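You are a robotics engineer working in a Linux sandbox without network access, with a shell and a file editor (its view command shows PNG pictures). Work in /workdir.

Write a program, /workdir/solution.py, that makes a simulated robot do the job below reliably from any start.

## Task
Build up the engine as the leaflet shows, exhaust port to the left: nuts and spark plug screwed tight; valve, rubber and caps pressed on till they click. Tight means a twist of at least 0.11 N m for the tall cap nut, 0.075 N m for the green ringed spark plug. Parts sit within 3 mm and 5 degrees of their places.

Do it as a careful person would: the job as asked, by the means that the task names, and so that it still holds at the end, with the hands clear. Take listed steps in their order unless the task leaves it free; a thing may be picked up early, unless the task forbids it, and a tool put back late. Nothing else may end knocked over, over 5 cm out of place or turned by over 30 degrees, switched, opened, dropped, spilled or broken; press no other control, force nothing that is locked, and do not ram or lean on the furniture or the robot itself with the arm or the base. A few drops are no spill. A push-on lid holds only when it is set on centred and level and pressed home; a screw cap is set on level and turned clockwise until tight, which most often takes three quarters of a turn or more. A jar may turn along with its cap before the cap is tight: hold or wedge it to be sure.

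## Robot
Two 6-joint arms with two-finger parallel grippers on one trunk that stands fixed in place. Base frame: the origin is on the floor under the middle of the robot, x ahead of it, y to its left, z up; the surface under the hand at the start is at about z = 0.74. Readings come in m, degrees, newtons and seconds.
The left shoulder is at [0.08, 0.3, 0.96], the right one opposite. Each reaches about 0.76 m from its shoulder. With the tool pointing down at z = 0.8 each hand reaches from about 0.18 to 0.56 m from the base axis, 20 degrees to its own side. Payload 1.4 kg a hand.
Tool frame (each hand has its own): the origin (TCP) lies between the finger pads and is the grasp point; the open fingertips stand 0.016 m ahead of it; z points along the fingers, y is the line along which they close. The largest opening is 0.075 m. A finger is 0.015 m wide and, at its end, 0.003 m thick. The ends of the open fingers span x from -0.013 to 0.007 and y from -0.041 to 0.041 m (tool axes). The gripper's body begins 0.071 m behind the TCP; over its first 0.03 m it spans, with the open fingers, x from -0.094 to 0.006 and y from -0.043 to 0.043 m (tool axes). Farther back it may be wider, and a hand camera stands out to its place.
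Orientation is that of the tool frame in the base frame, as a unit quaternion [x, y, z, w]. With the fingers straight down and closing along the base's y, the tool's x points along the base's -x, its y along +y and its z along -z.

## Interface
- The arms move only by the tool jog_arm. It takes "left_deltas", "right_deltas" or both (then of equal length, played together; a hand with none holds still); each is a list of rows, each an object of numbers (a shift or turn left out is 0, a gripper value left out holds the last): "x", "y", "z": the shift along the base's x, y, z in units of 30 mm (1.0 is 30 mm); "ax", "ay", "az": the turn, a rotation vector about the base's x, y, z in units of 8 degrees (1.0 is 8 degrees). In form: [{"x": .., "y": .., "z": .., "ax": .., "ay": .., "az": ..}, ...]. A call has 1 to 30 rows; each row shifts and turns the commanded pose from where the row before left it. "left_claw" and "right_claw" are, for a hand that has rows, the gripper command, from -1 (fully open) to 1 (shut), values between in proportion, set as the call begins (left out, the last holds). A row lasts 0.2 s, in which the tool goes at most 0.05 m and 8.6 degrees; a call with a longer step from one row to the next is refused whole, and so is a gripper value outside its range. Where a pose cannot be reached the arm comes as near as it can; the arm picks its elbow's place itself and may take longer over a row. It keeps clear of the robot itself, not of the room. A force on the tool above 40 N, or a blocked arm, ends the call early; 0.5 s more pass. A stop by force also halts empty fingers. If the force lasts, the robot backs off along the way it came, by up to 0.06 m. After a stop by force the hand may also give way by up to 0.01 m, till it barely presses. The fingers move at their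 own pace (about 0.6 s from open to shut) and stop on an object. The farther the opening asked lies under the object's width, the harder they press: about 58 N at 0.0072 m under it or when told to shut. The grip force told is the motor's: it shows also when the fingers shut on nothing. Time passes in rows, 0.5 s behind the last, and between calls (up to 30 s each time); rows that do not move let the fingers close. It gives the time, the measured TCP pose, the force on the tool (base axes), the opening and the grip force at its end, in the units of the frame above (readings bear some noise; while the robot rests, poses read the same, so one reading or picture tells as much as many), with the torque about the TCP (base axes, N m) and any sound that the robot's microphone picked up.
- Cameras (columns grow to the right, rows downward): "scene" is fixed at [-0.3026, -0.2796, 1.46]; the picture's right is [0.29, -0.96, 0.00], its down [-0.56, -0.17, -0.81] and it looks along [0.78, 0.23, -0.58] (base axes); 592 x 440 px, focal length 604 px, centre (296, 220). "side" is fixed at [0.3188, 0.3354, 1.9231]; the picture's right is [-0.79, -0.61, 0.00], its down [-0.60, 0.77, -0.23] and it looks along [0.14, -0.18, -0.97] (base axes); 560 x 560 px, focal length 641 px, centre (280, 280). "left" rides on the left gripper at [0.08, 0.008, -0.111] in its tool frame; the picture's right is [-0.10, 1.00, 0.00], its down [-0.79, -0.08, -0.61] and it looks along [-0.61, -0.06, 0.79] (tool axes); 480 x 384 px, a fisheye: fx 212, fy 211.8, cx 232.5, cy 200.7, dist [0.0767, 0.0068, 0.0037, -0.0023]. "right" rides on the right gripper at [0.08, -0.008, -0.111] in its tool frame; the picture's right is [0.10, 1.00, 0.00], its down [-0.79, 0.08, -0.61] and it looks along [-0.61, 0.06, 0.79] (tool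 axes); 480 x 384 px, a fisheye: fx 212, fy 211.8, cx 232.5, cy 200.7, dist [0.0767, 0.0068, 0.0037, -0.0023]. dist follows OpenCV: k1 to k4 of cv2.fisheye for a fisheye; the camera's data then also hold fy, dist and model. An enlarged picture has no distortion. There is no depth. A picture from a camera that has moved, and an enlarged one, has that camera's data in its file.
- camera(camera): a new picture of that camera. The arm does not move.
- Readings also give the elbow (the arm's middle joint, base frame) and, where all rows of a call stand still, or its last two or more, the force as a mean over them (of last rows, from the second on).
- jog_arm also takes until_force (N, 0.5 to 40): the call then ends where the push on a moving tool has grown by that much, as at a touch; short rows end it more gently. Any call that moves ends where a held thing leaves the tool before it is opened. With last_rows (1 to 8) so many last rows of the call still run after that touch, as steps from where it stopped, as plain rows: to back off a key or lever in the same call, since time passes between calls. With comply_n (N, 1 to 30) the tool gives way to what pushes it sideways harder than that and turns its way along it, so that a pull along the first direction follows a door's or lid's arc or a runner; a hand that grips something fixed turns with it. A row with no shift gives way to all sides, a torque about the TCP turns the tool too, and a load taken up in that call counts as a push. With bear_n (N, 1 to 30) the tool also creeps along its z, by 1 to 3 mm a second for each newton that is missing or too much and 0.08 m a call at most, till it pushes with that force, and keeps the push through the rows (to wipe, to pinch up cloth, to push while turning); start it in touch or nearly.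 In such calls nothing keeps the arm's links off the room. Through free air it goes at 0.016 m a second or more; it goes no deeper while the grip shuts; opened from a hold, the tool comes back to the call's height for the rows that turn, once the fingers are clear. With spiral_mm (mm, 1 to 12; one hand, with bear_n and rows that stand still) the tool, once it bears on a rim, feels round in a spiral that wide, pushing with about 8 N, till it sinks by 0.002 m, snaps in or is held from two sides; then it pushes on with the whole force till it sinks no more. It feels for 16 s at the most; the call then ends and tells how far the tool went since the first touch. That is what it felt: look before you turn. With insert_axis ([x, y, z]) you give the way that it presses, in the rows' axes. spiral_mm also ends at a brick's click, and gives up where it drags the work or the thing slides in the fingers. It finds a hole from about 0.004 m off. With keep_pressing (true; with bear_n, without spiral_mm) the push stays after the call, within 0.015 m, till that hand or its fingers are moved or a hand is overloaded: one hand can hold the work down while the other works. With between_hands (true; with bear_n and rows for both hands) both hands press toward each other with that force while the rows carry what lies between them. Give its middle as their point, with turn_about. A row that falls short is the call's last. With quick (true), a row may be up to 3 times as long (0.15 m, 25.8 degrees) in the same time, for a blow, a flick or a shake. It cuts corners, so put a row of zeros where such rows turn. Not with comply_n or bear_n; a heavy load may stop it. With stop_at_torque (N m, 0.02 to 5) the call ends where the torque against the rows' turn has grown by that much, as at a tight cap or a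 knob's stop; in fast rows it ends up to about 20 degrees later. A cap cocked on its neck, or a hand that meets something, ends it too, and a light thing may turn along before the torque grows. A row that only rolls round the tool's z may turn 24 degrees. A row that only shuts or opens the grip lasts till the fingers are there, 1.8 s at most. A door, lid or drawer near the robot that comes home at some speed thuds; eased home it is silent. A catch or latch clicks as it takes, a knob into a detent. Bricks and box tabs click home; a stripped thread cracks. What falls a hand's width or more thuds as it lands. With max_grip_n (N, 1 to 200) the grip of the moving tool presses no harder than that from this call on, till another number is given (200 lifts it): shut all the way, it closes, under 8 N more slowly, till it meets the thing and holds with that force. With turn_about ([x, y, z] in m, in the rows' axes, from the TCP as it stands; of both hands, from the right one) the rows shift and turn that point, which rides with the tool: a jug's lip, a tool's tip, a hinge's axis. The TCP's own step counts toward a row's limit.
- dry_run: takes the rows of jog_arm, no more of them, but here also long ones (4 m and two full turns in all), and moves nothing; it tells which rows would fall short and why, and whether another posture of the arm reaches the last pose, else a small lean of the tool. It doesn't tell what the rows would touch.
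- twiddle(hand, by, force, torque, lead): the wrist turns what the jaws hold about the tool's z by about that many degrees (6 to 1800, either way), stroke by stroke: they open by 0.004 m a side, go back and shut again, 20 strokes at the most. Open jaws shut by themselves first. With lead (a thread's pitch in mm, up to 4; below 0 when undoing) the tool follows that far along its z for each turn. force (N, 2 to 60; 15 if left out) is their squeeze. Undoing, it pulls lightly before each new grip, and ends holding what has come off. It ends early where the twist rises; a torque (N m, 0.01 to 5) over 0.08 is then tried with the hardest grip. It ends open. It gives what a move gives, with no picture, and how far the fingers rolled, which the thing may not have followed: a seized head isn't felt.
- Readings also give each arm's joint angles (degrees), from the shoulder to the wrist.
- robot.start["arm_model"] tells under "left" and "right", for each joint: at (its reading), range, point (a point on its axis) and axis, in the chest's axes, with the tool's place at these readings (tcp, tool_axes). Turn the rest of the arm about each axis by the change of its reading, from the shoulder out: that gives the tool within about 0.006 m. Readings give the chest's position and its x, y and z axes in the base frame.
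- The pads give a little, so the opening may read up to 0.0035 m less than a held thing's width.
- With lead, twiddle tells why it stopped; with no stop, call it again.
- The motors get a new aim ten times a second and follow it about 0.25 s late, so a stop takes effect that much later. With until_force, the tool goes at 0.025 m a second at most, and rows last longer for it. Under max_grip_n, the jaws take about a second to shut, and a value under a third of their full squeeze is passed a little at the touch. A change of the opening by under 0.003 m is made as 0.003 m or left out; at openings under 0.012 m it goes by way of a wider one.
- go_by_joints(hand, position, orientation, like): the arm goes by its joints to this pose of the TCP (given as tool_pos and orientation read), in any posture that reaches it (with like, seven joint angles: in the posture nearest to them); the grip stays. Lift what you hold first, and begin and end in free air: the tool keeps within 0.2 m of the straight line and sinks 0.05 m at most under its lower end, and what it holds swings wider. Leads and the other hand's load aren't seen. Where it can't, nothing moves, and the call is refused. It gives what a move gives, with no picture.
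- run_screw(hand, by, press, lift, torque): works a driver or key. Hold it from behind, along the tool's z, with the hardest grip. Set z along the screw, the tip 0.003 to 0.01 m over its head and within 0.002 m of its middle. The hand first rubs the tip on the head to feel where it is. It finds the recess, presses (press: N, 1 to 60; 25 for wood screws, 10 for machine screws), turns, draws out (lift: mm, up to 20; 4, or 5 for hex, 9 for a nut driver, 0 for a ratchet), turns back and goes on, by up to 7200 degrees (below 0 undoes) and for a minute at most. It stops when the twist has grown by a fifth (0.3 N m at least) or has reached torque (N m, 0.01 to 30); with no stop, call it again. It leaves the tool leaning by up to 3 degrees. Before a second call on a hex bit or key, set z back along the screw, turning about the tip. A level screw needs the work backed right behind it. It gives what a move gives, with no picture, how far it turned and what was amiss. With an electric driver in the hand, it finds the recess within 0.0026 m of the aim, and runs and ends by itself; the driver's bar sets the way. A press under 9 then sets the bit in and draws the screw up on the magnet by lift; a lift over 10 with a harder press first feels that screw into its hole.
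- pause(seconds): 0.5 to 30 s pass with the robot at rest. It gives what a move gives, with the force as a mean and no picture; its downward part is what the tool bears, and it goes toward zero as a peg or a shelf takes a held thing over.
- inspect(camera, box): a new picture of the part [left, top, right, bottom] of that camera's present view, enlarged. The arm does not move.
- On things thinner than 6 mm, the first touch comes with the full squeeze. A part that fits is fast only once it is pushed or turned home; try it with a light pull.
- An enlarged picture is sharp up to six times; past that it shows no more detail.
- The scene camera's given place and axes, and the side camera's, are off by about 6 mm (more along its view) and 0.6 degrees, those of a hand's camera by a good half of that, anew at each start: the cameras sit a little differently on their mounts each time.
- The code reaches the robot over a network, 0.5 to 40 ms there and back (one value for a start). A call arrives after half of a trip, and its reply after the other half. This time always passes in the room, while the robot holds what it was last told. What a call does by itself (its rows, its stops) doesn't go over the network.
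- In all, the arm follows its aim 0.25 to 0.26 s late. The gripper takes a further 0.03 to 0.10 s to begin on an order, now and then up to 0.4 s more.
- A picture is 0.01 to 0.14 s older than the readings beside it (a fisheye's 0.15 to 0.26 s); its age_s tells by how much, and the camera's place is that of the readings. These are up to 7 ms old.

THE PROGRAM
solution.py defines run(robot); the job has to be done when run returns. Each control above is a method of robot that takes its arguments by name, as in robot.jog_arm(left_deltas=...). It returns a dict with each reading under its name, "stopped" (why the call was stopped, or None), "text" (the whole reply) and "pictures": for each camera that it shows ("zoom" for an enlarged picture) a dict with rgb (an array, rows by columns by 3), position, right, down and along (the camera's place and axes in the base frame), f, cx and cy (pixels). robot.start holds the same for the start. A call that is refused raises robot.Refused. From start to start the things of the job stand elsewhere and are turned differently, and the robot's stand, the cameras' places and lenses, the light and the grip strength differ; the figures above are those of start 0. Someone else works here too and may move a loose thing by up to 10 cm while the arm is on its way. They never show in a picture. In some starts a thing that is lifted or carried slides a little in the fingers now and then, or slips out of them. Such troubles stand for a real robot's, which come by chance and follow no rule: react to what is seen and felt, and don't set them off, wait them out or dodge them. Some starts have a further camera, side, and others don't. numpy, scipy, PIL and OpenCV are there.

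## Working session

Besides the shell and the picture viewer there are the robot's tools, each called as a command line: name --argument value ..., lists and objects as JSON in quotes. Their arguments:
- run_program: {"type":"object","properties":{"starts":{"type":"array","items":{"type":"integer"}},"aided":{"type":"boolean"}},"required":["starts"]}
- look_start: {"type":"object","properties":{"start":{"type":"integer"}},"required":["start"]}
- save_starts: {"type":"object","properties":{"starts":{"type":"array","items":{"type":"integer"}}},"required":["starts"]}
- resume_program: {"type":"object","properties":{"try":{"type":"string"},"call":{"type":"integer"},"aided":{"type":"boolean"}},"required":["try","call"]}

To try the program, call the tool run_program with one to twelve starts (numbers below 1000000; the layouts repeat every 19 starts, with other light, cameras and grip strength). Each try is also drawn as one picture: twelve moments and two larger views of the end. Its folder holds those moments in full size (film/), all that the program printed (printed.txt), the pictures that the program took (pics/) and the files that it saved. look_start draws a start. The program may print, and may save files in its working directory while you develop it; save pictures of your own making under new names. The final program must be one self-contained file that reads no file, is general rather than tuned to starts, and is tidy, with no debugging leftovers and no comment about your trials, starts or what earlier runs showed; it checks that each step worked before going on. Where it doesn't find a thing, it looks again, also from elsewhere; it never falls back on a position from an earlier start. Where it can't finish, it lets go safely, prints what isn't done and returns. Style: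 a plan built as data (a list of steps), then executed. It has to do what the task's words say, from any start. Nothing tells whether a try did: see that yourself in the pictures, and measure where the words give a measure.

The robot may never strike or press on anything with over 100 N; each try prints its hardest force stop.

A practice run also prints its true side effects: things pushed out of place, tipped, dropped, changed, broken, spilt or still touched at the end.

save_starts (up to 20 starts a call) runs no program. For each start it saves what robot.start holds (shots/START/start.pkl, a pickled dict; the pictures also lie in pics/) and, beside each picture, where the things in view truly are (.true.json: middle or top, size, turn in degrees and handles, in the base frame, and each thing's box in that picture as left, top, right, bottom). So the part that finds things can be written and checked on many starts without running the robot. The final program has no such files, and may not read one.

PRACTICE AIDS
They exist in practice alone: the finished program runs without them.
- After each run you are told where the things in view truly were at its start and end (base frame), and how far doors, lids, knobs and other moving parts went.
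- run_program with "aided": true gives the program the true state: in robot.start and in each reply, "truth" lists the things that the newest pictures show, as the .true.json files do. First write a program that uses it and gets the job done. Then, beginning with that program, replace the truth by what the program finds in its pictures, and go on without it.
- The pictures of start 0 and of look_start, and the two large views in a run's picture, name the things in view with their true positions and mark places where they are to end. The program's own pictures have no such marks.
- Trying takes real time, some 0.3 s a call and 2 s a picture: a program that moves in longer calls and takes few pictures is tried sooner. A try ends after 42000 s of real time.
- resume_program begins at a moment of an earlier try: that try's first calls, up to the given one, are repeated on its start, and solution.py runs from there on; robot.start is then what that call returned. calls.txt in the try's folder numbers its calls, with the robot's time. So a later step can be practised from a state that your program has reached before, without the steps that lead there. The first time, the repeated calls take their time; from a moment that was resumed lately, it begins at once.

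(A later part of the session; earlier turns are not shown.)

```bash
cd /workdir; ls -la --time-style=full-iso runs | tail -20; ls -la --time-style=full-iso runs/066_start0 runs/066_start1 | head -40; cat dev/harness.py; cat dev/dig.py
```

```text
drwxr-xr-x   4 agent agent  4096 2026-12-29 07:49:19.293387034 +0000 064_start8
drwxr-xr-x   4 agent agent  4096 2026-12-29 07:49:05.433386450 +0000 064_start9
drwxr-xr-x   4 agent agent  4096 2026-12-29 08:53:31.169549500 +0000 065_start0
drwxr-xr-x   4 agent agent  4096 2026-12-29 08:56:29.573557025 +0000 065_start1
drwxr-xr-x   4 agent agent  4096 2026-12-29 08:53:21.857549107 +0000 065_start16
drwxr-xr-x   4 agent agent  4096 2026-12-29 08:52:58.469548121 +0000 065_start3
drwxr-xr-x   4 agent agent  4096 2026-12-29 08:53:57.721550620 +0000 065_start8
drwxr-xr-x   4 agent agent 16384 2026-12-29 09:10:22.849592171 +0000 065_start9
drwxr-xr-x   4 agent agent 20480 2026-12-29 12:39:21.846121045 +0000 066_start0
drwxr-xr-x   4 agent agent 20480 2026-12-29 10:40:15.501819624 +0000 066_start1
drwxr-xr-x   4 agent agent 36864 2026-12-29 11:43:24.337979431 +0000 066_start10
drwxr-xr-x   4 agent agent 20480 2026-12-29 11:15:42.017909317 +0000 066_start12
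drwxr-xr-x   4 agent agent 36864 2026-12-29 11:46:13.257986556 +0000 066_start13
drwxr-xr-x   4 agent agent 24576 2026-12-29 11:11:59.493899931 +0000 066_start16
drwxr-xr-x   4 agent agent 20480 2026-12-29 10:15:49.613757795 +0000 066_start2
drwxr-xr-x   4 agent agent 24576 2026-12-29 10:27:22.805787033 +0000 066_start3
drwxr-xr-x   4 agent agent 12288 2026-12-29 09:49:06.537690180 +0000 066_start5
drwxr-xr-x   4 agent agent 20480 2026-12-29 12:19:07.102069809 +0000 066_start7
drwxr-xr-x   4 agent agent 28672 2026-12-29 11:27:42.729939716 +0000 066_start8
drwxr-xr-x   4 agent agent 12288 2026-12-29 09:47:55.637687190 +0000 066_start9
runs/066_start0:
total 130120
drwxr-xr-x   4 agent agent    20480 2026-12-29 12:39:21.846121045 +0000 .
drwxr-xr-x 141 agent agent     4096 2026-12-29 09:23:59.141626601 +0000 ..
-rw-r--r--   1 agent agent    49975 1970-01-01 00:00:00.000000000 +0000 calls.txt
-rw-r--r--   1 agent agent  1540611 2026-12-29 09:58:54.661714986 +0000 ck_1035.0_979.pkl
-rw-r--r--   1 agent agent  1540997 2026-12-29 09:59:39.119829877 +0000 ck_1080.3_1012.pkl
-rw-r--r--   1 agent agent  1541106 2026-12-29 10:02:23.567993360 +0000 ck_1149.8_1102.pkl
-rw-r--r--   1 agent agent  1541189 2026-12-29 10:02:24.671802749 +0000 ck_1149.8_1104.pkl
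-rw-r--r--   1 agent agent  1541097 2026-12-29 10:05:02.338770231 +0000 ck_1215.0_1166.pkl
-rw-r--r--   1 agent agent  1541065 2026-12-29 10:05:11.384359771 +0000 ck_1223.8_1172.pkl
-rw-r--r--   1 agent agent  1541025 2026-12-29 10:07:28.506134078 +0000 ck_1342.8_1263.pkl
-rw-r--r--   1 agent agent  1541027 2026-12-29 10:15:14.099941047 +0000 ck_1634.9_1339.pkl
-rw-r--r--   1 agent agent  1541001 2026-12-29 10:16:41.792581619 +0000 ck_1697.4_1389.pkl
-rw-r--r--   1 agent agent  1540692 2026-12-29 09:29:46.185608152 +0000 ck_181.3_155.pkl
-rw-r--r--   1 agent agent  1540775 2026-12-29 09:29:48.129332322 +0000 ck_181.3_157.pkl
-rw-r--r--   1 agent agent  1541315 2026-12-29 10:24:05.532462827 +0000 ck_2073.5_1486.pkl
-rw-r--r--   1 agent agent  1540697 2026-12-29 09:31:00.194734267 +0000 ck_238.6_203.pkl
-rw-r--r--   1 agent agent  1540780 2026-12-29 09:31:01.755586814 +0000 ck_238.6_205.pkl
-rw-r--r--   1 agent agent  1541128 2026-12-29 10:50:38.007694603 +0000 ck_2612.1_1628.pkl
-rw-r--r--   1 agent agent  1540489 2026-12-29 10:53:45.524886615 +0000 ck_2781.0_1761.pkl
-rw-r--r--   1 agent agent  1540699 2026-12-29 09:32:13.277647443 +0000 ck_298.3_252.pkl
-rw-r--r--   1 agent agent  1540782 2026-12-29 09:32:15.989257430 +0000 ck_298.3_254.pkl
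-rw-r--r--   1 agent agent  1540552 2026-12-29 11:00:05.759895051 +0000 ck_3060.3_1832.pkl
-rw-r--r--   1 agent agent  1540488 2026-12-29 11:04:04.535539256 +0000 ck_3113.9_1852.pkl
-rw-r--r--   1 agent agent  1540486 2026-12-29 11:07:21.594410203 +0000 ck_3255.7_1984.pkl
-rw-r--r--   1 agent agent  1540704 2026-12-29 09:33:42.386845296 +0000 ck_361.6_321.pkl
-rw-r--r--   1 agent agent  1540787 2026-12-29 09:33:44.197651278 +0000 ck_361.6_323.pkl
-rw-r--r--   1 agent agent  1540487 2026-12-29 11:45:16.471840651 +0000 ck_3849.1_2164.pkl
-rw-r--r--   1 agent agent  1540707 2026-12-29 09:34:40.329653645 +0000 ck_417.7_365.pkl
-rw-r--r--   1 agent agent  1540790 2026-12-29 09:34:42.021646510 +0000 ck_417.7_367.pkl
-rw-r--r--   1 agent agent  1540572 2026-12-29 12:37:02.483737143 +0000 ck_4375.8_2326.pkl
-rw-r--r--   1 agent agent  1541492 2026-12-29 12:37:15.667698563 +0000 ck_4391.4_2335.pkl
-rw-r--r--   1 agent agent  1541493 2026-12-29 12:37:44.786116951 +0000 ck_4422.2_2358.pkl
-rw-r--r--   1 agent agent  1541495 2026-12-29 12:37:56.606922145 +0000 ck_4435.7_2367.pkl
-rw-r--r--   1 agent agent  1541319 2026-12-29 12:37:58.979364661 +0000 ck_4439.5_2368.pkl
-rw-r--r--   1 agent agent  1486625 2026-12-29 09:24:25.949627732 +0000 ck_49.7_46.pkl
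-rw-r--r--   1 agent agent  1540719 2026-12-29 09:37:19.708475056 +0000 ck_496.8_493.pkl
-rw-r--r--   1 agent agent  1540802 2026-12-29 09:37:21.069055100 +0000 ck_496.8_495.pkl
-rw-r--r--   1 agent agent  1540715 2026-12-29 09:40:47.415335480 +0000 ck_632.5_626.pkl
import pickle,time,traceback,glob,os,sys
np.set_printoptions(precision=2,suppress=True,linewidth=170)
QUIET=set()
def trace(tag,*a):
    if tag.strip() not in QUIET: print(ROBOT.n,tag,*[f'{x:.2f}' if isinstance(x,float) else x for x in a])
def G6(a,b): return gap(a,b)*np.repeat([1000,1/DEG],3)
def said(r): return ' / '.join(l[:90] for l in r['text'].split('\n') if not l.startswith(('left','right','chest')))
def describe(e,moves): return [(m.arm.side,'hold %d lean %.0f'%(m.hold,angle(m.grasp[:3,2],-Z)/DEG*np.sign(-m.grasp[2,0])),'skew %.0f'%(norm(rotvec(m.skew[:3,:3]))/DEG),round(m.opening*1000),apply(inv(e.engine.T),m.goal[:3,3]).round(2).tolist(),round(m.goal[2,2],1).item()) for m in moves]
def record(tag,arm,path):
    with open('moves.pkl','ab') as f: pickle.dump((tag,arm.side,path[-4:],arm.q,arm.aim,arm.linkage.weight(arm.q),arm.load.name if arm.load else None,np.r_[arm.reply[arm.side+'_ft_force'],arm.reply[arm.side+'_ft_torque']]),f)
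class Counted:
    def __init__(s,robot): s.robot=robot;s.start=robot.start;s.Refused=robot.Refused;s.n=0;s.last=robot.start;s.log=[]
    def __getattr__(s,k):
        f=getattr(s.robot,k)
        def call(**a):
            s.n+=1;r=f(**a)
            if 't' in r: s.last=r
            with open('replies.pkl','ab') as o: pickle.dump((s.n,k,{**r,'pictures':{c:{**P,'rgb':None} for c,P in r.get('pictures',{}).items()}}),o)
            with open('replies.txt','a') as o: o.write(f"{s.n} {k} {({x:(len(y) if x.endswith('deltas') else y) for x,y in a.items()})} stopped={r.get('stopped')} | "+' / '.join(l for l in r['text'].split('\n') if not l.startswith(('left_','right_','chest')))+'\n')
            return r
        return call
def _named():
    g={k:v for k,v in globals().items() if isinstance(v,(type,Shape)) or callable(v) and getattr(v,'__module__',None)==__name__ or type(v).__name__ in('Kind','Sort')}
    for k,v in list(g.items()):
        if type(v).__name__ in('Kind','Sort'): g[k+'.shape']=v.shape
    g.update({f'F{k}':v for k,v in FINGERS.items()})
    return g
def checkpoint(state,label=''):
    names={id(v):k for k,v in _named().items()};names[id(ROBOT)]='ROBOT'
    class P(pickle.Pickler):
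        def persistent_id(s,o): return names.get(id(o))
    r=ROBOT.last
    with open(f"ck_{r['t']:.1f}_{ROBOT.n}.pkl",'wb') as f:
        pickle.dump((np.r_[r['left_tool_pos'],r['right_tool_pos']],ROBOT.n),f);P(f).dump(state)
    print(f"CK call {ROBOT.n} t {r['t']:.0f} cpu {time.process_time():.0f} {label}")
def load_ck(path,robot=None):
    names=_named();names['ROBOT']=robot
    class U(pickle.Unpickler):
        def persistent_load(s,k): return names[k]
    with open(path,'rb') as f:
        n=pickle.load(f)[1];return U(f).load(),n
def restore():
    r=ROBOT.start
    if r['t']==0: return None
    if 'SNAP' in globals(): return from_snap(*SNAP)[0]
    here=np.r_[r['left_tool_pos'],r['right_tool_pos']]
    files=[f for f in sorted(glob.glob("/workdir/runs/*/ck_*.pkl"),reverse=True) if abs(float(f.split('ck_')[1].split('_')[0])-r['t'])<3+r['t']*.01]
    best=min(files,key=lambda f:round(norm(pickle.load(open(f,'rb'))[0]-here)*1000+.2*abs(float(f.split('ck_')[1].split('_')[0])-r['t']),1))
    state,ROBOT.n=load_ck(best,ROBOT);print('resumed',best,r['t'],(pickle.load(open(best,'rb'))[0]-here)*1000)
    if 'upgrade' in globals(): upgrade(state)
    for a in state.arms: a.read(r)
    return state
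def pack(view,**kw):
    a=view.arm
    return dict(rgb=cv2.imencode('.png',view.rgb)[1],f=view.f,cx=view.centre[0]+.5,cy=view.centre[1]+.5,hand=view.frame.parent.T.copy(),mount=view.frame.T.copy(),
        side=a.side,opening=a.opening,q=a.q.copy(),oq=a.other.q.copy(),ohand=a.other.hand.T.copy(),oopening=a.other.opening,**kw)
def show(view,bodies,name='',covers=()):
    im=(255*(view.rgb[...,::-1]/255.)**(1/1.3)).astype(np.uint8).copy()
    for k,b in enumerate(bodies):
        n,p,a=visible(view,b,covers,250,border=0)
        for u,v in view.project(apply(b.world(),p)): cv2.circle(im,(int(round(u*4)),int(round(v*4))),3,[(0,255,0),(255,255,0),(255,0,255),(0,255,255)][k%4],-1,cv2.LINE_AA,2)
    cv2.putText(im,f'{ROBOT.n} {name}',(4,14),0,.5,(0,255,255),1);cv2.imwrite(f'v{ROBOT.n:04d}_{len(glob.glob(f"v{ROBOT.n:04d}*"))}.jpg',im)
def run(robot):
    global ROBOT
    ROBOT=Counted(robot);out=sys.stdout;sys.stdout=open('log.txt','w',buffering=1)
    global STATE
    STATE=restore()
    try: script(ROBOT,STATE)
    except Exception:
        traceback.print_exc(file=sys.stdout)
        if STATE is not None: checkpoint(STATE,'crash')
    sys.stdout.close();sys.stdout=out;print(''.join(open('log.txt').readlines()[-2:])[-200:])
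SHAPES={}
def snap(tag,e,args):
    names={id(v):k for k,v in _named().items()};names[id(ROBOT)]='ROBOT'
    class P(pickle.Pickler):
        def persistent_id(s,o):
            if id(o) in names: return names[id(o)]
            if isinstance(o,np.ndarray) and o.dtype==np.uint8 and o.size>50000: return ('blank',o.shape)
            if isinstance(o,Shape):
                if id(o) not in SHAPES:
                    SHAPES[id(o)]=(len(SHAPES),o)
                    with open('shapes.pkl','ab') as f: pickle.dump(o.__dict__,f)
                return ('shape',SHAPES[id(o)][0])
    import io,zlib
    b=io.BytesIO();P(b).dump((e,args))
    with open('snaps.pkl','ab') as f: pickle.dump((tag,ROBOT.n,getattr(e,'done',0),zlib.compress(b.getvalue(),3)),f)
def _wrap(cls,name):
    f=getattr(cls,name)
    def g(self,*a,**k):
        if 'ROBOT' in globals() and not globals().get('OFFLINE'): snap(name,self,(a,k))
        return f(self,*a,**k)
    setattr(cls,name,g)
for _n in ('line_up','orient','examine','examine_load','locate','gauge','get_level','look_at','moves','search','stroke','put_down'): _wrap(Job,_n)
def from_snap(run,n):
    """state of the last snapshot taken at call n of a run"""
    import io,zlib
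    def every(path):
        with open(f'/workdir/runs/{run}/{path}','rb') as f:
            while 1:
                try: yield pickle.load(f)
                except EOFError: return
    shapes=[]
    for d in every('shapes.pkl'): o=Shape.__new__(Shape);o.__dict__.update(d);shapes.append(o)
    x=[x for x in every('snaps.pkl') if x[1]==n][0];names=_named();names['ROBOT']=ROBOT
    class U(pickle.Unpickler):
        def persistent_load(u,k): return (np.zeros(k[1],np.uint8) if k[0]=='blank' else shapes[k[1]]) if isinstance(k,tuple) else names[k]
    e,(a,k)=U(io.BytesIO(zlib.decompress(x[3]))).load();ROBOT.n=n
    if 'upgrade' in globals(): upgrade(e)
    for arm in e.arms: arm.read(ROBOT.start)
    return e,a
import sys,glob,re
for d in sorted(glob.glob(f'/workdir/runs/{sys.argv[1]}_*'),key=lambda d:int(d.split('start')[1])):
    out=[];last=0;prev=None
    for l in open(d+'/log.txt'):
        m=re.match(r'CK call (\d+) t \d+ cpu \d+ (.*)',l)
        if m:
            n=int(m[1])
            if m[2].startswith(('done','surveyed')): out.append(f"{m[2].split()[1] if m[2][0]=='d' else 'S'}:{n-last}");last=n
            elif m[2] in('trouble','crash'): out.append(f'@{n}')
        elif re.match(r'[a-z ]+: |<run_path>|\w+Error',l):
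            s=re.sub(r'the (oil cap|valve|rubber|dowel|base gasket|barrel|head gasket|head|washer|nut|plug cap|plug)\b','it',l.strip())[:75]
            out.append('["]' if s==prev else f'[{s}]');prev=s
        elif l.startswith('FAILED'): out.append('FAIL');last=n
    print(d.split('start')[1]+':',' '.join(out))
```

```bash
cd /workdir/dev; python3 dig.py 066; for s in 0 7 13; do grep "^CK" ../runs/066_start$s/log.txt | tail -12; done
```

```text
0: S:105 1:52 2:48 3:49 4:69 5:44 6:128 7:133 8:52 9:95 10:52 11:52 [washer: it does not go on] @979 [washer: the fingers have missed it] @1012 12:225 13:68 14:167 [nut: the left arm cannot reach] @1389 [nut: the right arm was stopped: stopped in row 10 (right hand): the force o] @1486 [nut: the right arm was stopped: out of reach] @1628 FAIL [nut: the right arm was stopped: stopped in row 19 (right hand): the held th] @1832 16:224 [nut: the right arm cannot reach] @1984 [nut: it is not tight] @2164 [nut: it is not to be seen on its thread] @2326 FAIL [plug: the right arm did not get through] @2335 [plug: the fingers have missed it] @2358 [plug: the right arm did not get through] @2367 FAIL [try: script(ROBOT,STATE)] [<run_path>.Trouble: the right arm did not get through] @2368
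1: S:124 1:87 2:89 3:60 4:110 [dowel: it is not at its seat] @604 [dowel: no dowel is to be found] @712 ["] @827 FAIL 6:119 [barrel: it does not go on] @1432 ["] @1744 ["] @2082 FAIL
2: S:162 1:115 2:162 3:60 4:67 [dowel: it is not at its seat] @669 [dowel: no dowel is to be found] @797 ["] @942 FAIL 6:89 [barrel: it does not go on] @1408 [barrel: the right arm was stopped: stopped in row 4 (right hand): the held ] @1452 [barrel: it does not go on] @1709 FAIL
3: S:96 1:64 2:55 3:63 4:61 [dowel: it is not at its seat] @489 [dowel: no dowel is to be found] @636 ["] @760 FAIL [base gasket: it is not at its seat] @825 [base gasket: no base gasket is to be found] @954 ["] @1070 FAIL [barrel: it does not go on] @1577 ["] @2057 ["] @2436 FAIL
5: S:102 1:65 2:61 3:67 4:53 5:77 [base gasket: it does not go home] @566 6:158 [barrel: it does not go on] @951 [barrel: the left arm finds no free way] @956 ["] @957 FAIL [try: script(ROBOT,STATE)] [<run_path>.Trouble: the left arm finds no free way] @958
7: S:93 [oil cap: no hand can get at it] @100 ["] @106 ["] @112 FAIL 2:77 3:57 4:64 5:45 6:67 7:167 8:51 9:90 10:43 11:51 12:59 13:67 14:157 [nut: the right arm was stopped: stopped in row 10 (right hand): the force o] @1322 [nut: the right arm was stopped: stopped in row 6 (right hand): the held thi] @1390 15:323 [nut: the right arm was stopped: stopped in row 7 (right hand): the held thi] @1565 16:155 ["] @1711 ["] @1808 [nut: the right arm was stopped: stopped in row 14 (right hand): the held th] @1843 FAIL [plug: the right arm cannot reach] @1936 18:149 [plug cap: it does not go home] @2158 ["] @2215 ["] @2265 FAIL
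8: S:130 [oil cap: the right arm was stopped: stopped in row 3 (right hand): the held] @149 1:110 2:52 3:51 4:56 5:44 6:75 7:145 8:131 9:52 [washer: the left arm cannot reach] @1024 10:325 11:127 12:118 13:179 14:176 [nut: it is not tight] @2037 ["] @2176 [nut: it is not to be seen on its thread] @2212 FAIL [nut: it is not tight] @2494 ["] @2632 [nut: it is not to be seen on its thread] @2654 FAIL [nut: no hand can get at it] @2691 ["] @2697 ["] @2703 FAIL [plug: it is not to be seen on its thread] @2829 ["] @2833 ["] @2837 FAIL [try: script(ROBOT,STATE)] [<run_path>.Trouble: the right arm did not get through] @2838
9: S:122 1:58 [valve: the right arm was stopped: stopped in row 8 (right hand): the held t] @200 2:95 3:56 4:58 5:50 6:69 [barrel: the left arm was stopped: stopped in row 9 (left hand): the held th] @533 [barrel: it does not go on] @891 [barrel: the right arm was stopped: stopped in row 3 (right hand): the held ] @893 FAIL
10: S:126 1:78 2:74 3:82 4:99 5:45 6:98 7:87 8:61 9:112 10:53 11:50 [washer: it does not go on] @1218 12:318 13:75 [nut: the left arm was stopped: stopped in row 6 (left hand): the force on t] @1416 [nut: it is not to be seen on its thread] @1422 ["] @1426 FAIL [nut: it is not tight] @1690 [nut: the left arm did not get through] @1692 ["] @1694 FAIL [nut: it does not go on] @2005 16:679 [nut: the right arm was stopped: stopped in row 12 (right hand): the force o] @2526 [nut: the right arm was stopped: stopped in row 13 (right hand): the force o] @2538 [nut: the right arm was stopped: stopped in row 10 (right hand): the arm was] @2548 FAIL [plug: the right arm was stopped: stopped in row 4 (right hand): the force o] @2559 [plug: the left arm was stopped: stopped in row 20 (left hand): the held thi] @2672 18:144 [plug cap: it does not go home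] @2806 ["] @2870 19:220
12: S:122 1:59 2:96 3:56 4:68 5:52 6:71 7:213 8:64 9:86 10:86 [washer: it is not where it was] @990 ["] @1006 ["] @1022 FAIL ["] @1036 ["] @1049 [washer: the right arm was stopped: out of reach] @1065 FAIL 13:77 [nut: the left arm cannot reach] @1190 [nut: it is not tight] @1328 ["] @1466 FAIL [nut: the left arm cannot reach] @1630 [nut: it is not tight] @1768 ["] @1906 FAIL [try: script(ROBOT,STATE)] [<run_path>.Trouble: the left arm did not get through] @1907
13: S:117 1:124 2:60 3:61 4:53 5:54 6:73 [barrel: it is not where it was] @560 7:162 8:88 9:55 [washer: it does not go on] @1011 ["] @1181 [washer: the fingers have missed it] @1214 FAIL 11:212 [washer: it does not go on] @1630 [washer: it has slipped out of the fingers] @1684 12:348 13:57 14:230 15:176 [nut: the right arm was stopped: stopped in row 6 (right hand): the held thi] @2342 [nut: it is not tight] @2395 16:205 [nut: the left arm cannot reach] @2533 17:169 [plug: the right arm cannot reach] @2713 [plug: it is not to be seen on its thread] @2749 ["] @2754 FAIL
16: S:132 1:129 [valve: the fingers have missed it] @284 2:150 3:62 4:66 [dowel: it does not go on] @723 5:326 6:87 7:141 [head gasket: the left arm was stopped: stopped in row 6 (left hand): the he] @1113 8:138 9:60 [washer: it does not go on] @1460 [washer: it has shifted in the fingers] @1497 [washer: the right arm was stopped: stopped in row 4 (right hand): the held ] @1503 FAIL 11:62 12:60 13:84 14:169 [nut: it is not to be seen on its thread] @2099 ["] @2104 ["] @2108 FAIL [nut: no hand can get at it] @2149 [nut: it is not tight] @2369 [nut: the right arm did not get through] @2372 FAIL ["] @2397 ["] @2399 ["] @2401 FAIL [try: script(ROBOT,STATE)] [<run_path>.Trouble: the right arm did not get through] @2403
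CK call 1486 t 2074 cpu 177 trouble
CK call 1628 t 2612 cpu 181 trouble
CK call 1761 t 2781 cpu 197 placed nut
CK call 1832 t 3060 cpu 200 trouble
CK call 1852 t 3114 cpu 201 done 16 nut
CK call 1984 t 3256 cpu 218 trouble
CK call 2164 t 3849 cpu 223 trouble
CK call 2326 t 4376 cpu 228 trouble
CK call 2335 t 4391 cpu 229 trouble
CK call 2358 t 4422 cpu 232 trouble
CK call 2367 t 4436 cpu 233 trouble
CK call 2368 t 4440 cpu 233 crash
CK call 1565 t 2686 cpu 191 trouble
CK call 1585 t 2737 cpu 193 done 16 nut
CK call 1687 t 2855 cpu 205 placed nut
CK call 1711 t 2924 cpu 207 trouble
CK call 1808 t 3231 cpu 209 trouble
CK call 1843 t 3316 cpu 211 trouble
CK call 1936 t 3425 cpu 223 trouble
CK call 1992 t 3636 cpu 225 done 18 plug
CK call 2100 t 3725 cpu 239 placed plug cap
CK call 2158 t 3795 cpu 241 trouble
CK call 2215 t 3857 cpu 244 trouble
CK call 2265 t 3911 cpu 246 trouble
CK call 2061 t 2242 cpu 250 done 14 nut
CK call 2161 t 2359 cpu 263 placed nut
CK call 2237 t 2652 cpu 265 done 15 nut
CK call 2289 t 2724 cpu 274 placed nut
CK call 2342 t 2925 cpu 276 trouble
CK call 2395 t 3070 cpu 280 trouble
CK call 2442 t 3204 cpu 283 done 16 nut
CK call 2533 t 3327 cpu 292 trouble
CK call 2611 t 3625 cpu 295 done 17 nut
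CK call 2713 t 3709 cpu 312 trouble
CK call 2749 t 3842 cpu 314 trouble
CK call 2754 t 3847 cpu 315 trouble
```

```bash
cd /workdir; cat src/c_vision.py; cat src/d_linkage.py
```

```text
# ---------------------------------------------------------------- fitting shapes to pictures

class Frame:
    """A pose within a parent frame, with what is known of it before a fit."""

    fuzz = 0.05  # by how many pixels its outline may seem too large or too small

    def __init__(self, T, parent=None, shape=None):
        self.T, self.parent, self.shape = T.copy(), parent, shape
        self.prior, self.info, self.spread = self.T, np.zeros((6, 6)), np.zeros((6, 6))

    def world(self):
        return self.T if self.parent is None else self.parent.world() @ self.T

    def chain(self):
        return [self] + ([] if self.parent is None else self.parent.chain())

    def doubt(self, shift, turn_by, axes=None):
        """Take the pose as known to these standard deviations, along its own axes or the given ones."""
        sigma = np.r_[np.broadcast_to(shift, 3), np.broadcast_to(turn_by, 3)]
        R = np.eye(3) if axes is None else axes.T @ self.world()[:3, :3]
        both = np.kron(np.eye(2), R)
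        self.prior, self.info = self.T.copy(), both.T @ np.diag(sigma ** -2.0) @ both
        return self


class View:
    """A pinhole picture, taken from a frame whose axes are right, down and along."""

    def __init__(self, picture, frame):
        self.rgb, self.frame = picture["rgb"], frame
        self.f, self.centre = float(picture["f"]), np.array([picture["cx"], picture["cy"]]) - 0.5
        self.size = np.array(self.rgb.shape[1::-1])
        self.maps, self.covers = {}, []

    @property
    @functools.lru_cache(maxsize=6)
    def soft(self):
        return cv2.GaussianBlur(self.rgb.astype(np.float32), (0, 0), 0.7)

    def eye(self):
        return self.frame.world()[:3, 3]

    def project(self, points):
        p = apply(inv(self.frame.world()), points)
        return p[..., :2] / np.maximum(p[..., 2:], 1e-3) * self.f + self.centre

    def inside(self, pixels, border=3):
        return np.all((pixels >= border) & (pixels < self.size - 1 - border), axis=-1)

    def ray(self, pixels):
        flat = (np.asarray(pixels, float) - self.centre) / self.f
        return unit(np.concatenate([flat, np.ones_like(flat[..., :1])], -1)) @ self.frame.world()[:3, :3].T

    def on_level(self, pixels, z):
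        ray = self.ray(pixels)
        return self.eye() + ray * (z - self.eye()[2]) / np.minimum(ray[..., 2:], -1e-3)

    def pixel_size(self, point):
        return float(apply(inv(self.frame.world()), point)[2]) / self.f

    def normals(self, points, along):
        """Pixels of edge points, the normals there, and how squarely each edge is seen."""
        pixels = self.project(points)
        step = self.project(points + along * 1e-4) - pixels
        square = np.linalg.norm(np.cross(unit(points - self.eye()), along), axis=1)
        return pixels, unit(step) @ np.array([[0.0, 1], [-1, 0]]), square

    def steps(self, pixels, normals, reach):
        """The offsets and strengths of colour steps along each normal."""
        offsets = np.arange(-reach - 2, reach + 3, dtype=np.float32)
        profile = 0
        for side in (-1.2, 0, 1.2):
            centre = pixels + side * normals[:, ::-1] * [1, -1]
            grid = (centre[:, None] + offsets[None, :, None] * normals[:, None]).astype(np.float32)
            profile = profile + cv2.remap(self.soft, grid, None, cv2.INTER_LINEAR,
                                          borderMode=cv2.BORDER_REPLICATE) / 3
        change = np.linalg.norm(profile[:, 2:] - profile[:, :-2], axis=2)
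        before, peak, after = change[:, :-2], change[:, 1:-1], change[:, 2:]
        is_peak = (peak > before) & (peak >= after)
        exact = offsets[2:-2] + 0.5 * (after - before) / np.maximum(2 * peak - before - after, 1e-3) * is_peak
        contrast = np.maximum(peak - 2.5, 0) / (profile[:, 2:-2].mean(2) + 40)
        strength = is_peak * contrast / (contrast + 0.06)
        best = np.argsort(-strength, axis=1)[:, :6]
        return np.take_along_axis(exact, best, 1), np.take_along_axis(strength, best, 1)

    def edge_maps(self, shrink):
        """How strongly an edge of each of eight directions lies at or next to each pixel."""
        if shrink not in self.maps:
            small = cv2.resize(self.soft, None, fx=1 / shrink, fy=1 / shrink, interpolation=cv2.INTER_AREA)
            gx, gy = (cv2.Sobel(small, cv2.CV_32F, k, 1 - k) / 4 for k in (1, 0))
            xx, xy, yy = (np.einsum("ijk,ijk->ij", a, b) for a, b in ((gx, gx), (gx, gy), (gy, gy)))
            contrast = np.maximum(np.sqrt(xx + yy) - 3, 0) / (small.mean(2) + 40)
            strength = contrast / (contrast + 0.1) / (xx + yy + 1e-3) ** 3
            maps = []
            for c, s in polygon(1.0, 16)[:8].astype(np.float32):
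                response = strength * (c * c * xx + 2 * c * s * xy + s * s * yy) ** 3
                maps.append(cv2.GaussianBlur(response, (0, 0), 0.7))
            self.maps[shrink] = maps
        return self.maps[shrink]


def unhidden(eye, points, covers, owner=None):
    """Which of the points the covering bodies leave in sight."""
    seen = np.ones(len(points), bool)
    for body in covers:
        if not seen.any():
            break
        back = inv(body.world())
        grow = -0.25 * MM if body is owner else getattr(body, "halo", -0.25 * MM)
        seen[seen] = ~body.shape.hides(apply(back, eye), apply(back, points[seen]), grow)
    return seen


def past_balls(eye, points, balls):
    """Which of the points these balls (rows of x, y, z and radius) leave in sight."""
    rays, ways = unit(points - eye)[:, None], balls[:, :3] - eye
    along = np.maximum(np.sum(rays * ways, -1, keepdims=True), 0)
    return np.all(np.linalg.norm(ways - along * rays, axis=-1) > 1.3 * balls[:, 3], axis=1)


def visible(view, body, covers, most, border=4):
    """The edge points of a body that a view shows: their numbers, points and directions in its frame."""
    T = body.world()
    points, along, exists = body.shape.outline(apply(inv(T), view.eye()))
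    pixels, _, square = view.normals(apply(T, points), along @ T[:3, :3].T)
    keep = np.flatnonzero(exists & view.inside(pixels, border) & (square > 0.3))
    keep = keep[thinned(len(keep), 3 * most)]
    covers = [body] + [c for c in dict.fromkeys(view.covers + list(covers)) if c is not body]
    keep = keep[unhidden(view.eye(), apply(T, points[keep]), covers, body)]
    keep = keep[thinned(len(keep), most)]
    return keep, points[keep], along[keep]


def thinned(count, most):
    return np.sort(np.argsort(np.arange(count) * 0.618034 % 1)[:most])


class Trace:
    """The edges of one body in one view, with the colour steps found near them."""

    def __init__(self, view, body, covers, reach, most):
        self.view, self.body = view, body
        self.numbers, self.points, along = visible(view, body, covers, most)
        T = body.world()
        self.pixels, self.normals, _ = view.normals(apply(T, self.points), along @ T[:3, :3].T)
        self.offsets = self.strengths = np.zeros((0, 1))
        self.swell, self.outward, self.reach = 0.0, np.zeros(0), 4
        if len(self.points):
            grain = view.pixel_size(apply(T, self.points.mean(0)))
            self.reach = int(np.clip(reach / max(grain, 1e-5), 4, 36))
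            self.offsets, self.strengths = view.steps(self.pixels, self.normals, self.reach)
            spokes = self.pixels - self.pixels.mean(0)
            self.outward = np.sum(spokes * self.normals, 1) / (np.linalg.norm(spokes, axis=1).mean() + 1)

    def match(self, sigma):
        """The distance from each edge point to its likeliest step, and the belief in that step."""
        moved = np.sum((self.view.project(apply(self.body.world(), self.points)) - self.pixels) * self.normals, 1)
        errors = self.offsets - (moved + self.swell * self.outward)[:, None]
        belief = self.strengths * np.exp(-0.5 * (errors / sigma) ** 2)
        best = belief.argmax(1)[:, None]
        return np.take_along_axis(errors, best, 1)[:, 0], np.take_along_axis(belief, best, 1)[:, 0]

    def pull(self):
        """The world points, and how a shift of each moves its pixel along the normal."""
        world = apply(self.body.world(), self.points)
        camera = self.view.frame.world()
        p = apply(inv(camera), world)
        slope = np.c_[self.normals, -np.sum(self.normals * p[:, :2], 1) / p[:, 2]] * self.view.f / p[:, 2:]
        return world, slope @ camera[:3, :3].T

    def jacobian(self, free):
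        world, slope = self.pull()
        J = np.zeros((len(world), 6 * len(free)))
        for k, frame in enumerate(free):
            sign = (frame in self.body.chain()) - (frame in self.view.frame.chain())
            if sign:
                T = frame.world()
                J[:, 6 * k:6 * k + 6] = sign * np.c_[slope @ T[:3, :3], np.cross(world - T[:3, 3], slope) @ T[:3, :3]]
        return J


def fit(pairs, free, covers=(), reach=2.5 * MM, most=350):
    """Move the free frames till each (view, body) pair's edges lie on colour steps.

    Gives for each pair the share of its edge points that found a step, and how many there were."""
    size = 6 * len(free)
    for span, finest, shares in ((reach, 1.6, np.linspace(1, 0, 6)), (0, 0.8, (0.6, 0.4, 0.2, 0, 0))):
        traces = [Trace(view, body, covers, span, most) for view, body in pairs]
        for share in shares:
            total = np.diag(np.r_[np.zeros(size), [trace.body.fuzz ** -2 for trace in traces]])
            push = -total @ np.r_[np.zeros(size), [trace.swell for trace in traces]]
            for trace, column in zip(traces, np.eye(len(traces))):
                if len(trace.points):
                    sigma = finest * (0.6 * trace.reach / finest) ** share
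                    errors, belief = trace.match(sigma)
                    weight = belief / (belief + 0.25) / max(sigma, 1.0) ** 2 / (1 + len(errors) / 150)
                    J = np.hstack([trace.jacobian(free), np.outer(trace.outward, column)])
                    total += J.T @ (J * weight[:, None])
                    push += J.T @ (weight * errors)
            for k, frame in enumerate(free):
                own = slice(6 * k, 6 * k + 6)
                total[own, own] += frame.info
                push[own] -= frame.info @ between(frame.prior, frame.T)
            step = np.linalg.solve(total, push)
            for k, frame in enumerate(free):
                frame.T = nudge(frame.T, step[6 * k:6 * k + 6])
            for trace, change in zip(traces, step[size:]):
                trace.swell += change
    spread = np.linalg.inv(total)
    for k, frame in enumerate(free):
        frame.spread = spread[6 * k:6 * k + 6, 6 * k:6 * k + 6]
    return [(float(np.mean(np.minimum(t.match(1.2)[1] / 0.5, 1))) if len(t.points) else 0.0, len(t.points))
            for t in traces]


def gather(layers, pixels, reach):
    """The mean of each pixel's layer round that pixel, for every shift up to reach."""
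    total = np.zeros((2 * reach + 1,) * 2, np.float32)
    for layer, (u, v) in zip(layers, np.round(pixels).astype(int).tolist()):
        top, left = max(v - reach, 0), max(u - reach, 0)
        patch = layer[top:max(v + reach + 1, 0), left:max(u + reach + 1, 0)]
        top, left = top - v + reach, left - u + reach
        total[top:top + patch.shape[0], left:left + patch.shape[1]] += patch
    return total / max(len(pixels), 1)


def edge_scores(view, pixels, normals, shrink, reach):
    maps = view.edge_maps(shrink)
    direction = np.round(np.arctan2(normals[:, 1], normals[:, 0]) * 8 / math.pi).astype(int) % 8
    return gather([maps[d] for d in direction], (pixels + 0.5) / shrink - 0.5, reach)


def best_shift(scores, shrink):
    v, u = np.unravel_index(scores.argmax(), scores.shape)
    return float(scores[v, u]), (np.array([u, v]) - len(scores) // 2) * float(shrink)


def guesses(view, body, covers, motions, reach, shrink, keep=1, most=160):
    """Try world motions of a body, each with every small shift in the picture.

    Gives the best ones: the score, the motion, and the turn about the eye that makes the shift."""
    found, T = [], body.world()
    _, points, along = visible(view, body, covers, most, border=-reach * shrink // 2)
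    if len(points) < 8:
        return [(0.0, np.eye(4), np.eye(4))]
    for motion in motions:
        world = apply(motion @ T, points)
        pixels, normals, _ = view.normals(world, along @ (motion @ T)[:3, :3].T)
        score, shift = best_shift(edge_scores(view, pixels, normals, shrink, reach), shrink)
        middle = pixels.mean(0)
        found.append((score, motion, about(view.eye(), swing(view.ray(middle), view.ray(middle + shift)))))
    return sorted(found, key=lambda item: -item[0])[:keep]


def refind(view, body, covers, motions, slack, shift, turn_by, axes):
    """Fit a body that may be off by some slack, or by one of the motions. Gives its match and its edge count.

    Shift and turn_by are the doubts along the axes."""
    start, centre, results = body.T.copy(), body.centre(), []
    pixels = slack / view.pixel_size(centre)
    shrink = max(2, round(pixels / 20))
    for _, motion, glance in guesses(view, body, covers, motions, max(round(pixels / shrink), 2), shrink, keep=2):
        ray, way = unit(apply(glance @ motion, centre) - view.eye()), centre - view.eye()
        far = np.sum((way @ axes) * (ray @ axes) / np.square(shift)) / np.sum(np.square(ray @ axes / shift))
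        body.T = start
        move_frame(body, shifted(motion, view.eye() + far * ray - apply(motion, centre)))
        fit([(view, body)], [body.doubt(shift, turn_by, axes)], covers, reach=2 * MM + body.shape.radius / 20)
        results.append((fit([(view, body)], [body], covers, MM)[0], body.T.copy()))
    result, body.T = max(results, key=lambda item: item[0][0])
    return result


def move_frame(frame, motion):
    """Move a frame by a motion given in base axes."""
    frame.T = frame.T @ inv(frame.world()) @ motion @ frame.world()


# ---------------------------------------------------------------- an arm's joints

JOINTS = [0, 1, 3, 4, 5, 6]
DOWN = np.diag([-1.0, 1.0, -1.0])
MASSES = np.array([0, 1.47, 0.98, 0.47, 0.4, 0.9])
OFFSET, SAG, PLAY, BASE, MOUNT = (slice(k, k + 6) for k in range(0, 30, 6))
USUAL_ERRORS = np.r_[np.zeros(6), np.array([0, 0.04, 0.1, 0.25, 0.4, 0]) * DEG,
                     np.array([-0.16, -0.06, -0.05, -0.1, -0.15, -0.1]) * DEG, np.zeros(12)]
ERROR_SPREAD = np.r_[np.array([0.5, 0.6, 0.6, 2.5, 1.8, 2.5, 0.01, 0.05, 0.1, 0.25, 0.3, 0.1]) * DEG,
                     np.full(6, 0.1 * DEG), 8 * MM, 4 * MM, 2 * MM, 0.7 * DEG, 1.2 * DEG, 0.01 * DEG,
                     np.full(3, 0.4 * MM), np.full(3, 0.15 * DEG)]


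def turns(axis, angles):
    """The matrices that turn about one of the three axes."""
    R = np.zeros(np.shape(angles) + (3, 3))
    i, j = (axis + 1) % 3, (axis + 2) % 3
    R[..., axis, axis] = 1
    R[..., i, i] = R[..., j, j] = np.cos(angles)
    R[..., j, i] = np.sin(angles)
    R[..., i, j] = -R[..., j, i]
    return R


class Linkage:
    """The geometry of one arm, and the errors of its joint readings as learnt from pictures."""

    def __init__(self, start, side):
        model = start["arm_model"][side]
        rest = np.radians(model["at"])[JOINTS]
        points, axes = np.array(model["point"])[JOINTS], unit(np.array(model["axis"])[JOINTS])
        wrist = points[4] + axes[4] * np.dot(points[5] - points[4], axes[4])
        steps = np.diff(np.vstack([points[:4], wrist]), axis=0)
        self.bars = (steps[:, 2] + 1j * (steps @ np.cross(axes[1], Z))) * np.exp(-1j * np.r_[0, np.cumsum(rest[1:4])])
        self.foot = points[0] + start["chest position"]
        self.tip = np.array(model["tool_axes"]) @ (model["tcp"] - wrist)
        self.limits = np.radians(model["range"])[JOINTS]
        self.limits[0] = -100 * DEG, 100 * DEG
        self.errors, self.spread = USUAL_ERRORS.copy(), np.diag(ERROR_SPREAD ** 2)
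        own = self.solve(pose(np.add(model["tcp"], start["chest position"]), np.array(model["tool_axes"]).T))[0]
        self.signs = np.sign(np.sum(self.links(own)[1] * axes, 1))
        self.zeros = np.round((own - self.signs * rest) / math.pi) * math.pi

    def angles(self, told, position):
        """The joint angles from their rounded readings, refined by the tool's position."""
        q = self.zeros + self.signs * np.radians(told)[JOINTS]
        points, axes, T = self.links(q)
        J = np.cross(axes, T[:3, 3] - points).T
        return q + J.T @ np.linalg.solve(J @ J.T + 0.1 ** 2 * np.eye(3), position - T[:3, 3])

    def links(self, angles):
        """For joint angles (one set or many): a point on each axis, the axes, and the tool's pose."""
        pitch = np.cumsum(angles[..., 1:4], -1)
        flat = self.bars[0] + np.cumsum(self.bars[1:] * np.exp(1j * pitch), -1)
        flat = np.concatenate([0 * flat[..., :1], 0 * flat[..., :1] + self.bars[0], flat, flat[..., -1:]], -1)
        plane = turns(2, angles[..., 0])
        points = self.foot + flat.imag[..., None] * plane[..., None, :, 0] + flat.real[..., None] * Z
        fork = plane @ turns(1, pitch[..., 2] - math.pi)
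        T = np.zeros(angles.shape[:-1] + (4, 4))
        T[..., :3, :3] = fork @ turns(0, math.pi / 2 - angles[..., 4]) @ DOWN @ turns(2, angles[..., 5])
        T[..., :3, 3], T[..., 3, 3] = points[..., 5, :] + T[..., :3, :3] @ self.tip, 1
        across = plane[..., 1]
        return points, np.stack([plane[..., 2], across, across, across, -fork[..., 0], T[..., :3, 2]], -2), T

    def solve(self, T):
        """The joint angles for tool poses, and by what angle they keep clear of their limits."""
        wrist = T[..., :3, 3] - T[..., :3, :3] @ self.tip - self.foot
        swivel = np.arctan2(wrist[..., 1], wrist[..., 0])
        R = turns(2, -swivel) @ T[..., :3, :3]
        pitch = np.arctan2(-R[..., 0, 2], -R[..., 2, 2]) + math.pi
        rest = wrist[..., 2] + 1j * np.hypot(wrist[..., 0], wrist[..., 1]) - self.bars[0]
        rest = rest - self.bars[3] * np.exp(1j * pitch)
        upper, fore = np.abs(self.bars[1:3])
        cosine = (np.abs(rest) ** 2 - upper ** 2 - fore ** 2) / (2 * upper * fore)
        bend = np.arccos(np.clip(cosine, -1, 1))
        elbow = bend - np.angle(self.bars[2] / self.bars[1])
        shoulder = np.angle(rest / (self.bars[1] + self.bars[2] * np.exp(1j * elbow)))
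        angles = np.stack([swivel, shoulder, elbow, wrap(pitch - shoulder - elbow),
                           np.arccos(np.clip(R[..., 1, 2], -1, 1)), np.arctan2(R[..., 1, 0], R[..., 1, 1])], -1)
        room = np.minimum(angles - self.limits[:, 0], self.limits[:, 1] - angles).min(-1)
        spare = upper + fore - np.abs(rest)
        return angles, np.minimum(room, (spare - 4.5 * MM) * DEG / (1.3 * MM))

    def weight(self, angles):
        """The torque of the arm's weight about each joint."""
        points, axes, T = self.links(angles)
        ends = np.concatenate([points[..., 1:, :], (T @ [-0.04, 0, -0.04, 1])[..., None, :3]], -2)
        outer = np.cumsum(MASSES[::-1])[::-1, None]
        moments = np.cumsum((MASSES[:, None] * (points + ends) / 2)[..., ::-1, :], -2)[..., ::-1, :] - outer * points
        return 9.8 * (axes[..., 1] * moments[..., 0] - axes[..., 0] * moments[..., 1])

    def base(self):
        return shifted(about(self.foot, rot(self.errors[BASE][3:])), self.errors[BASE][:3])

    def slip(self, q, slack=0.0):
        """True joint angles less their readings; slack (-1 to 1) is where each motor stands within its play."""
        return self.errors[OFFSET] + self.errors[SAG] * self.weight(q) + self.errors[PLAY] * slack

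    def true(self, q, slack=0.0):
        """The links where they truly are at the given readings."""
        points, axes, T = self.links(q + self.slip(q, slack))
        base = self.base()
        return apply(base, points), axes @ base[:3, :3].T, base @ T

    def readings(self, T):
        """The readings at which the tool truly has these poses, and the room left to the limits."""
        angles, room = self.solve(inv(self.base()) @ T)
        q = angles - self.slip(angles - self.errors[OFFSET])
        return q, np.minimum(room, np.minimum(q - self.limits[:, 0], self.limits[:, 1] - q).min(-1))

    def jacobian(self, q, point=None):
        points, axes, T = self.true(q)
        return np.c_[np.cross(axes, (T[:3, 3] if point is None else point) - points), axes].T

    def influence(self, q, slack):
        """The tool's true pose, and how each error nudges it."""
        T = self.true(q, slack)[2]
        back = np.kron(np.eye(2), T[:3, :3].T)
        J = back @ self.jacobian(q)
        base = np.eye(6)
        base[:3, 3:] = np.cross(np.eye(3), T[:3, 3] - self.foot).T
        return T, np.hstack([J, J * self.weight(q), J * slack, back @ base, np.eye(6)])


def calibrate(sightings, engine, engine_free):
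    """Fit the arms' errors, and the engine's place, to hand poses that were seen relative to the engine."""
    linkages = list(dict.fromkeys(s[0] for s in sightings))
    size = len(ERROR_SPREAD)
    sigma = np.r_[np.array([0.05, 0.05, 0.2]) * (1 if engine_free else 1e-7), np.tile(ERROR_SPREAD, len(linkages))]
    roughness = np.diag(np.r_[np.full(3, 0.5 * MM), np.full(3, 0.1 * DEG)] ** 2)
    for round_number in range(4):
        total = np.diag(sigma ** -2.0)
        push = total @ np.concatenate([np.zeros(3)] + [USUAL_ERRORS - k.errors for k in linkages])
        for linkage, q, slack, seen, spread in sightings:
            T, influence = linkage.influence(q, slack)
            J = np.zeros((6, len(sigma)))
            first = 3 + size * linkages.index(linkage)
            J[:, first:first + size] = influence
            J[:3, :3] = -T[:3, :3].T @ np.c_[X, Y, np.cross(Z, T[:3, 3] - engine.T[:3, 3])]
            J[3:, 2] = -T[2, :3]
            error = between(nudge(T, linkage.errors[MOUNT]), engine.T @ seen)
            weight = np.linalg.inv(spread + roughness)
            if round_number:
                weight /= 1 + error @ weight @ error / 30
            total += J.T @ weight @ J
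            push += J.T @ weight @ error
        spread = np.linalg.inv(total * np.outer(sigma, sigma)) * np.outer(sigma, sigma)
        step = spread @ push
        engine.T = pose(engine.T[:3, 3] + [step[0], step[1], 0], rot(Z * step[2]) @ engine.T[:3, :3])
        for k, linkage in enumerate(linkages):
            own = slice(3 + size * k, 3 + size * (k + 1))
            linkage.errors, linkage.spread = linkage.errors + step[own], spread[own, own]
```

```bash
cd /workdir/runs; awk '/done 4 dowel/{f=1} f{print} /trouble/{if(f)exit}' 066_start1/log.txt | grep -v "step\|settle" | cut -c1-200
```

```text
CK call 470 t 458 cpu 75 done 4 dowel
477 look at dowel [(array([ 0.38, -0.81,  0.17, -0.06, -0.59,  0.26]), 1.03)]
477 plan dowel 1.48 [('right', 'hold 12 lean -24', 'skew 0', 24, [-0.03, -0.03, 0.09], 1.0)]
480 level [ 0.09  1.63  0.37 -0.04 -0.01  0.06]
481 examine dowel 0.77 [-0.84  2.36 -0.08  3.22  2.77  3.59]
483 examine dowel 0.77 [ 0.39  0.64  0.33  3.56  1.76 -2.34]
485 examine dowel 0.78 [-0.85  1.1   0.22  3.95  2.53 -0.41]
489 grip 8.50 of 10.00 40.30 [ 0.72 -0.6   0.02 -1.26 -0.32 -0.64]
491 load dowel 0.84 [ 3.38  0.01  1.01  0.12 11.39  0.08] opening 8.50
493 load dowel 0.70 [ 0.18  0.02 -0.14 -0.09  0.34 -0.05] opening 8.50
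494 load dowel 0.79 [ -4.67   0.37  -1.96  -0.92 -18.15  -0.94] opening 8.50
496 load dowel 0.89 [ 0.17 -0.    0.51 -0.09  1.31 -0.13] opening 8.50
497 watched True
498 orient left [ 0.72  1.02 -1.83  0.05 -0.27  0.11]
499 orient right [ 0.22  0.89  0.3  -0.39 -0.18  0.03]
500 load dowel 0.87 [-0.13 -0.01  0.18  0.02 -0.02  0.03] opening 8.50
504 line up [0.95 0.52 0.93 0.97 0.   0.97] [-0.16 -0.15  0.7 ] part [ 0.66  0.04 -1.05 -0.05 -0.08 -0.1 ] sd [0.14 0.1  0.2 ]
504 off [-0.04 -0.68] height 11.11 [ 1.46 -0.91  0.03]
508 line up [0.94 0.64 0.94 0.97 0.   0.97] [ 0.17 -0.06 -0.01] part [ 0.04 -0.19 -0.09  0.35 -0.04  0.68] sd [0.18 0.16 0.2 ]
508 off [0.35 0.26] height 4.90 [ 0.39 -0.56  0.01]
509   sink 11.90 short 7.12
510   sink 11.90 short 1.79
513 line up [0.89 0.81 0.92 0.96 0.   1.  ] [-1.4   1.84  2.91] part [-0.35  0.11 -0.83 -0.2  -2.68 -0.47] sd [0.12 0.09 0.19]
513 lowered [ 0.39 -0.81  0.6  -0.11  2.33  0.  ]
514   shake 3 [ 0.84  0.27 -4.09 -0.27  0.29 -0.03]
518 line up [0.9  0.94 0.92 0.96 0.99 0.93] [ 1.43 -1.81 -3.4 ] part [ 0.55  0.07  0.81 -0.14  2.82 -0.42] sd [0.15 0.12 0.19]
518 lowered [ 3.7  -3.86 -6.98 -3.01  0.57  0.  ]
520 orient right [-0.31  0.87 -0.43  0.31 -0.19 -0.08]
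521 load dowel 0.84 [-0.35 -0.05  0.43  0.13  0.    0.17] opening 8.50
525 line up [0.93 0.57 0.95 0.94 0.   0.92] [ 0.62 -1.36  1.63] part [ 0.15  0.12 -0.19 -0.2  -0.02 -0.47] sd [0.14 0.1  0.2 ]
525 off [-1.94  1.59] height 11.11 [ 1.35 -1.04  0.03]
529 line up [0.88 0.58 0.95 0.84 0.   0.77] [ 0.1   0.6  -0.47] part [-0.63 -0.14  1.06  0.27  0.04  0.65] sd [0.13 0.12 0.2 ]
529 off [-0.24  0.1 ] height 3.22 [ 0.34 -0.58  0.01]
530   sink 10.22 short 5.48
531   sink 10.22 short 3.02
534 line up [0.91 0.83 0.93 0.79 0.   0.74] [-1.77  1.64 -0.01] part [-0.53  0.18  0.71 -0.26 -0.26 -0.59] sd [0.18 0.19 0.2 ]
534 lowered [ 0.31 -0.29 -1.86 -2.    0.24  0.  ]
535   shake 3 [-1.21  1.81  0.63  0.04 -0.02  0.23]
539 line up [0.93 0.79 0.91 0.77 0.   0.71] [ 1.35 -1.62 -0.98] part [-0.01  0.08  0.14 -0.18  0.23 -0.45] sd [0.14 0.11 0.21]
539 lowered [ 0.52 -0.4  -1.98 -2.82  0.32  0.  ]
541 orient right [-0.53  0.46 -0.19  0.16 -0.04 -0.06]
542 load dowel 0.82 [-0.01 -0.12 -0.1   0.33 -0.01  0.44] opening 8.50
546 line up [0.92 0.5  0.94 0.77 0.   0.55] [-0.11 -0.27  0.6 ] part [-0.01  0.07 -0.02 -0.05 -0.04 -0.12] sd [0.14 0.11 0.21]
546 off [0.6  1.18] height 9.12 [ 1.28 -0.91  0.02]
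550 line up [0.94 0.51 0.94 0.76 0.   0.53] [-0.15  0.34  0.41] part [-0.1  -0.13  0.33  0.14  0.17  0.32] sd [0.14 0.11 0.22]
550 off [-0.09  0.4 ] height 8.72 [ 1.8  -1.09  0.02]
551   sink 15.72 short 4.14
552   sink 15.72 short -0.73
555 line up [0.88 0.69 0.92 0.76 1.   0.68] [-0.64  0.94  1.25] part [-1.52  0.22 -0.22 -0.32 -4.77 -0.7 ] sd [0.14 0.1  0.2 ]
555 lowered [ 0.8  -1.41 -3.84 -1.33  4.81  0.  ]
CK call 559 t 543 cpu 81 placed dowel
560 orient right [ 1.75 -2.11 -1.15 -0.34 -0.42 -0.48]
561 locate dowel [0.67 0.7  0.72 0.73] [-0.78 -0.63 11.12 -0.33 -0.17 -0.  ]
561 standing 11.15 False
565 orient right [-0.7  -0.53  2.57 -0.29 -0.37 -0.04]
567 orient right [ 0.47  1.    1.86  0.52 -1.33 -0.01]
572   sink 7.00 short 12.73
573   sink 7.00 short 12.55
577 orient right [ 1.32 -0.33 -3.66 -0.52  1.03 -0.04]
578 locate dowel [0.45 0.43 0.42 0.37] [-0.31 -0.09 -0.3   0.05 -1.06  0.  ]
580 orient right [-1.88  2.44 -0.33 -0.4  -0.4   0.57]
581 locate dowel [0.3  0.31 0.38 0.81] [ 2.9  -2.25  9.31 -1.33 -1.66 -6.08]
581 standing 9.44 False
585 orient left [ 0.99  1.22  0.56 -0.05 -0.01  0.08]
587 orient left [ 0.29  1.    0.36  0.05 -0.02  0.09]
592   sink 7.00 short 6.96
593   sink 7.00 short 6.10
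597 orient left [-0.79 -1.51 -1.44  0.02  0.07 -0.31]
598 locate dowel [0.35 0.36 0.36 0.38] [ 1.65  0.73  9.    5.57 -1.41  0.15]
600 orient left [-1.94 -0.44 -0.87  0.25 -0.   -0.04]
601 locate dowel [0.19 0.14 0.39 0.27] [ 1.72 -1.23  7.36 -2.89  2.14  0.09]
603 orient left [-0.39 -0.83 -0.34 -0.   -0.11 -0.12]
604 locate dowel [0.55 0.51 0.55 0.44] [-1.48 -0.37  6.89 -1.5   4.61  0.02]
dowel: the dowel is not at its seat
CK call 604 t 609 cpu 83 trouble
```

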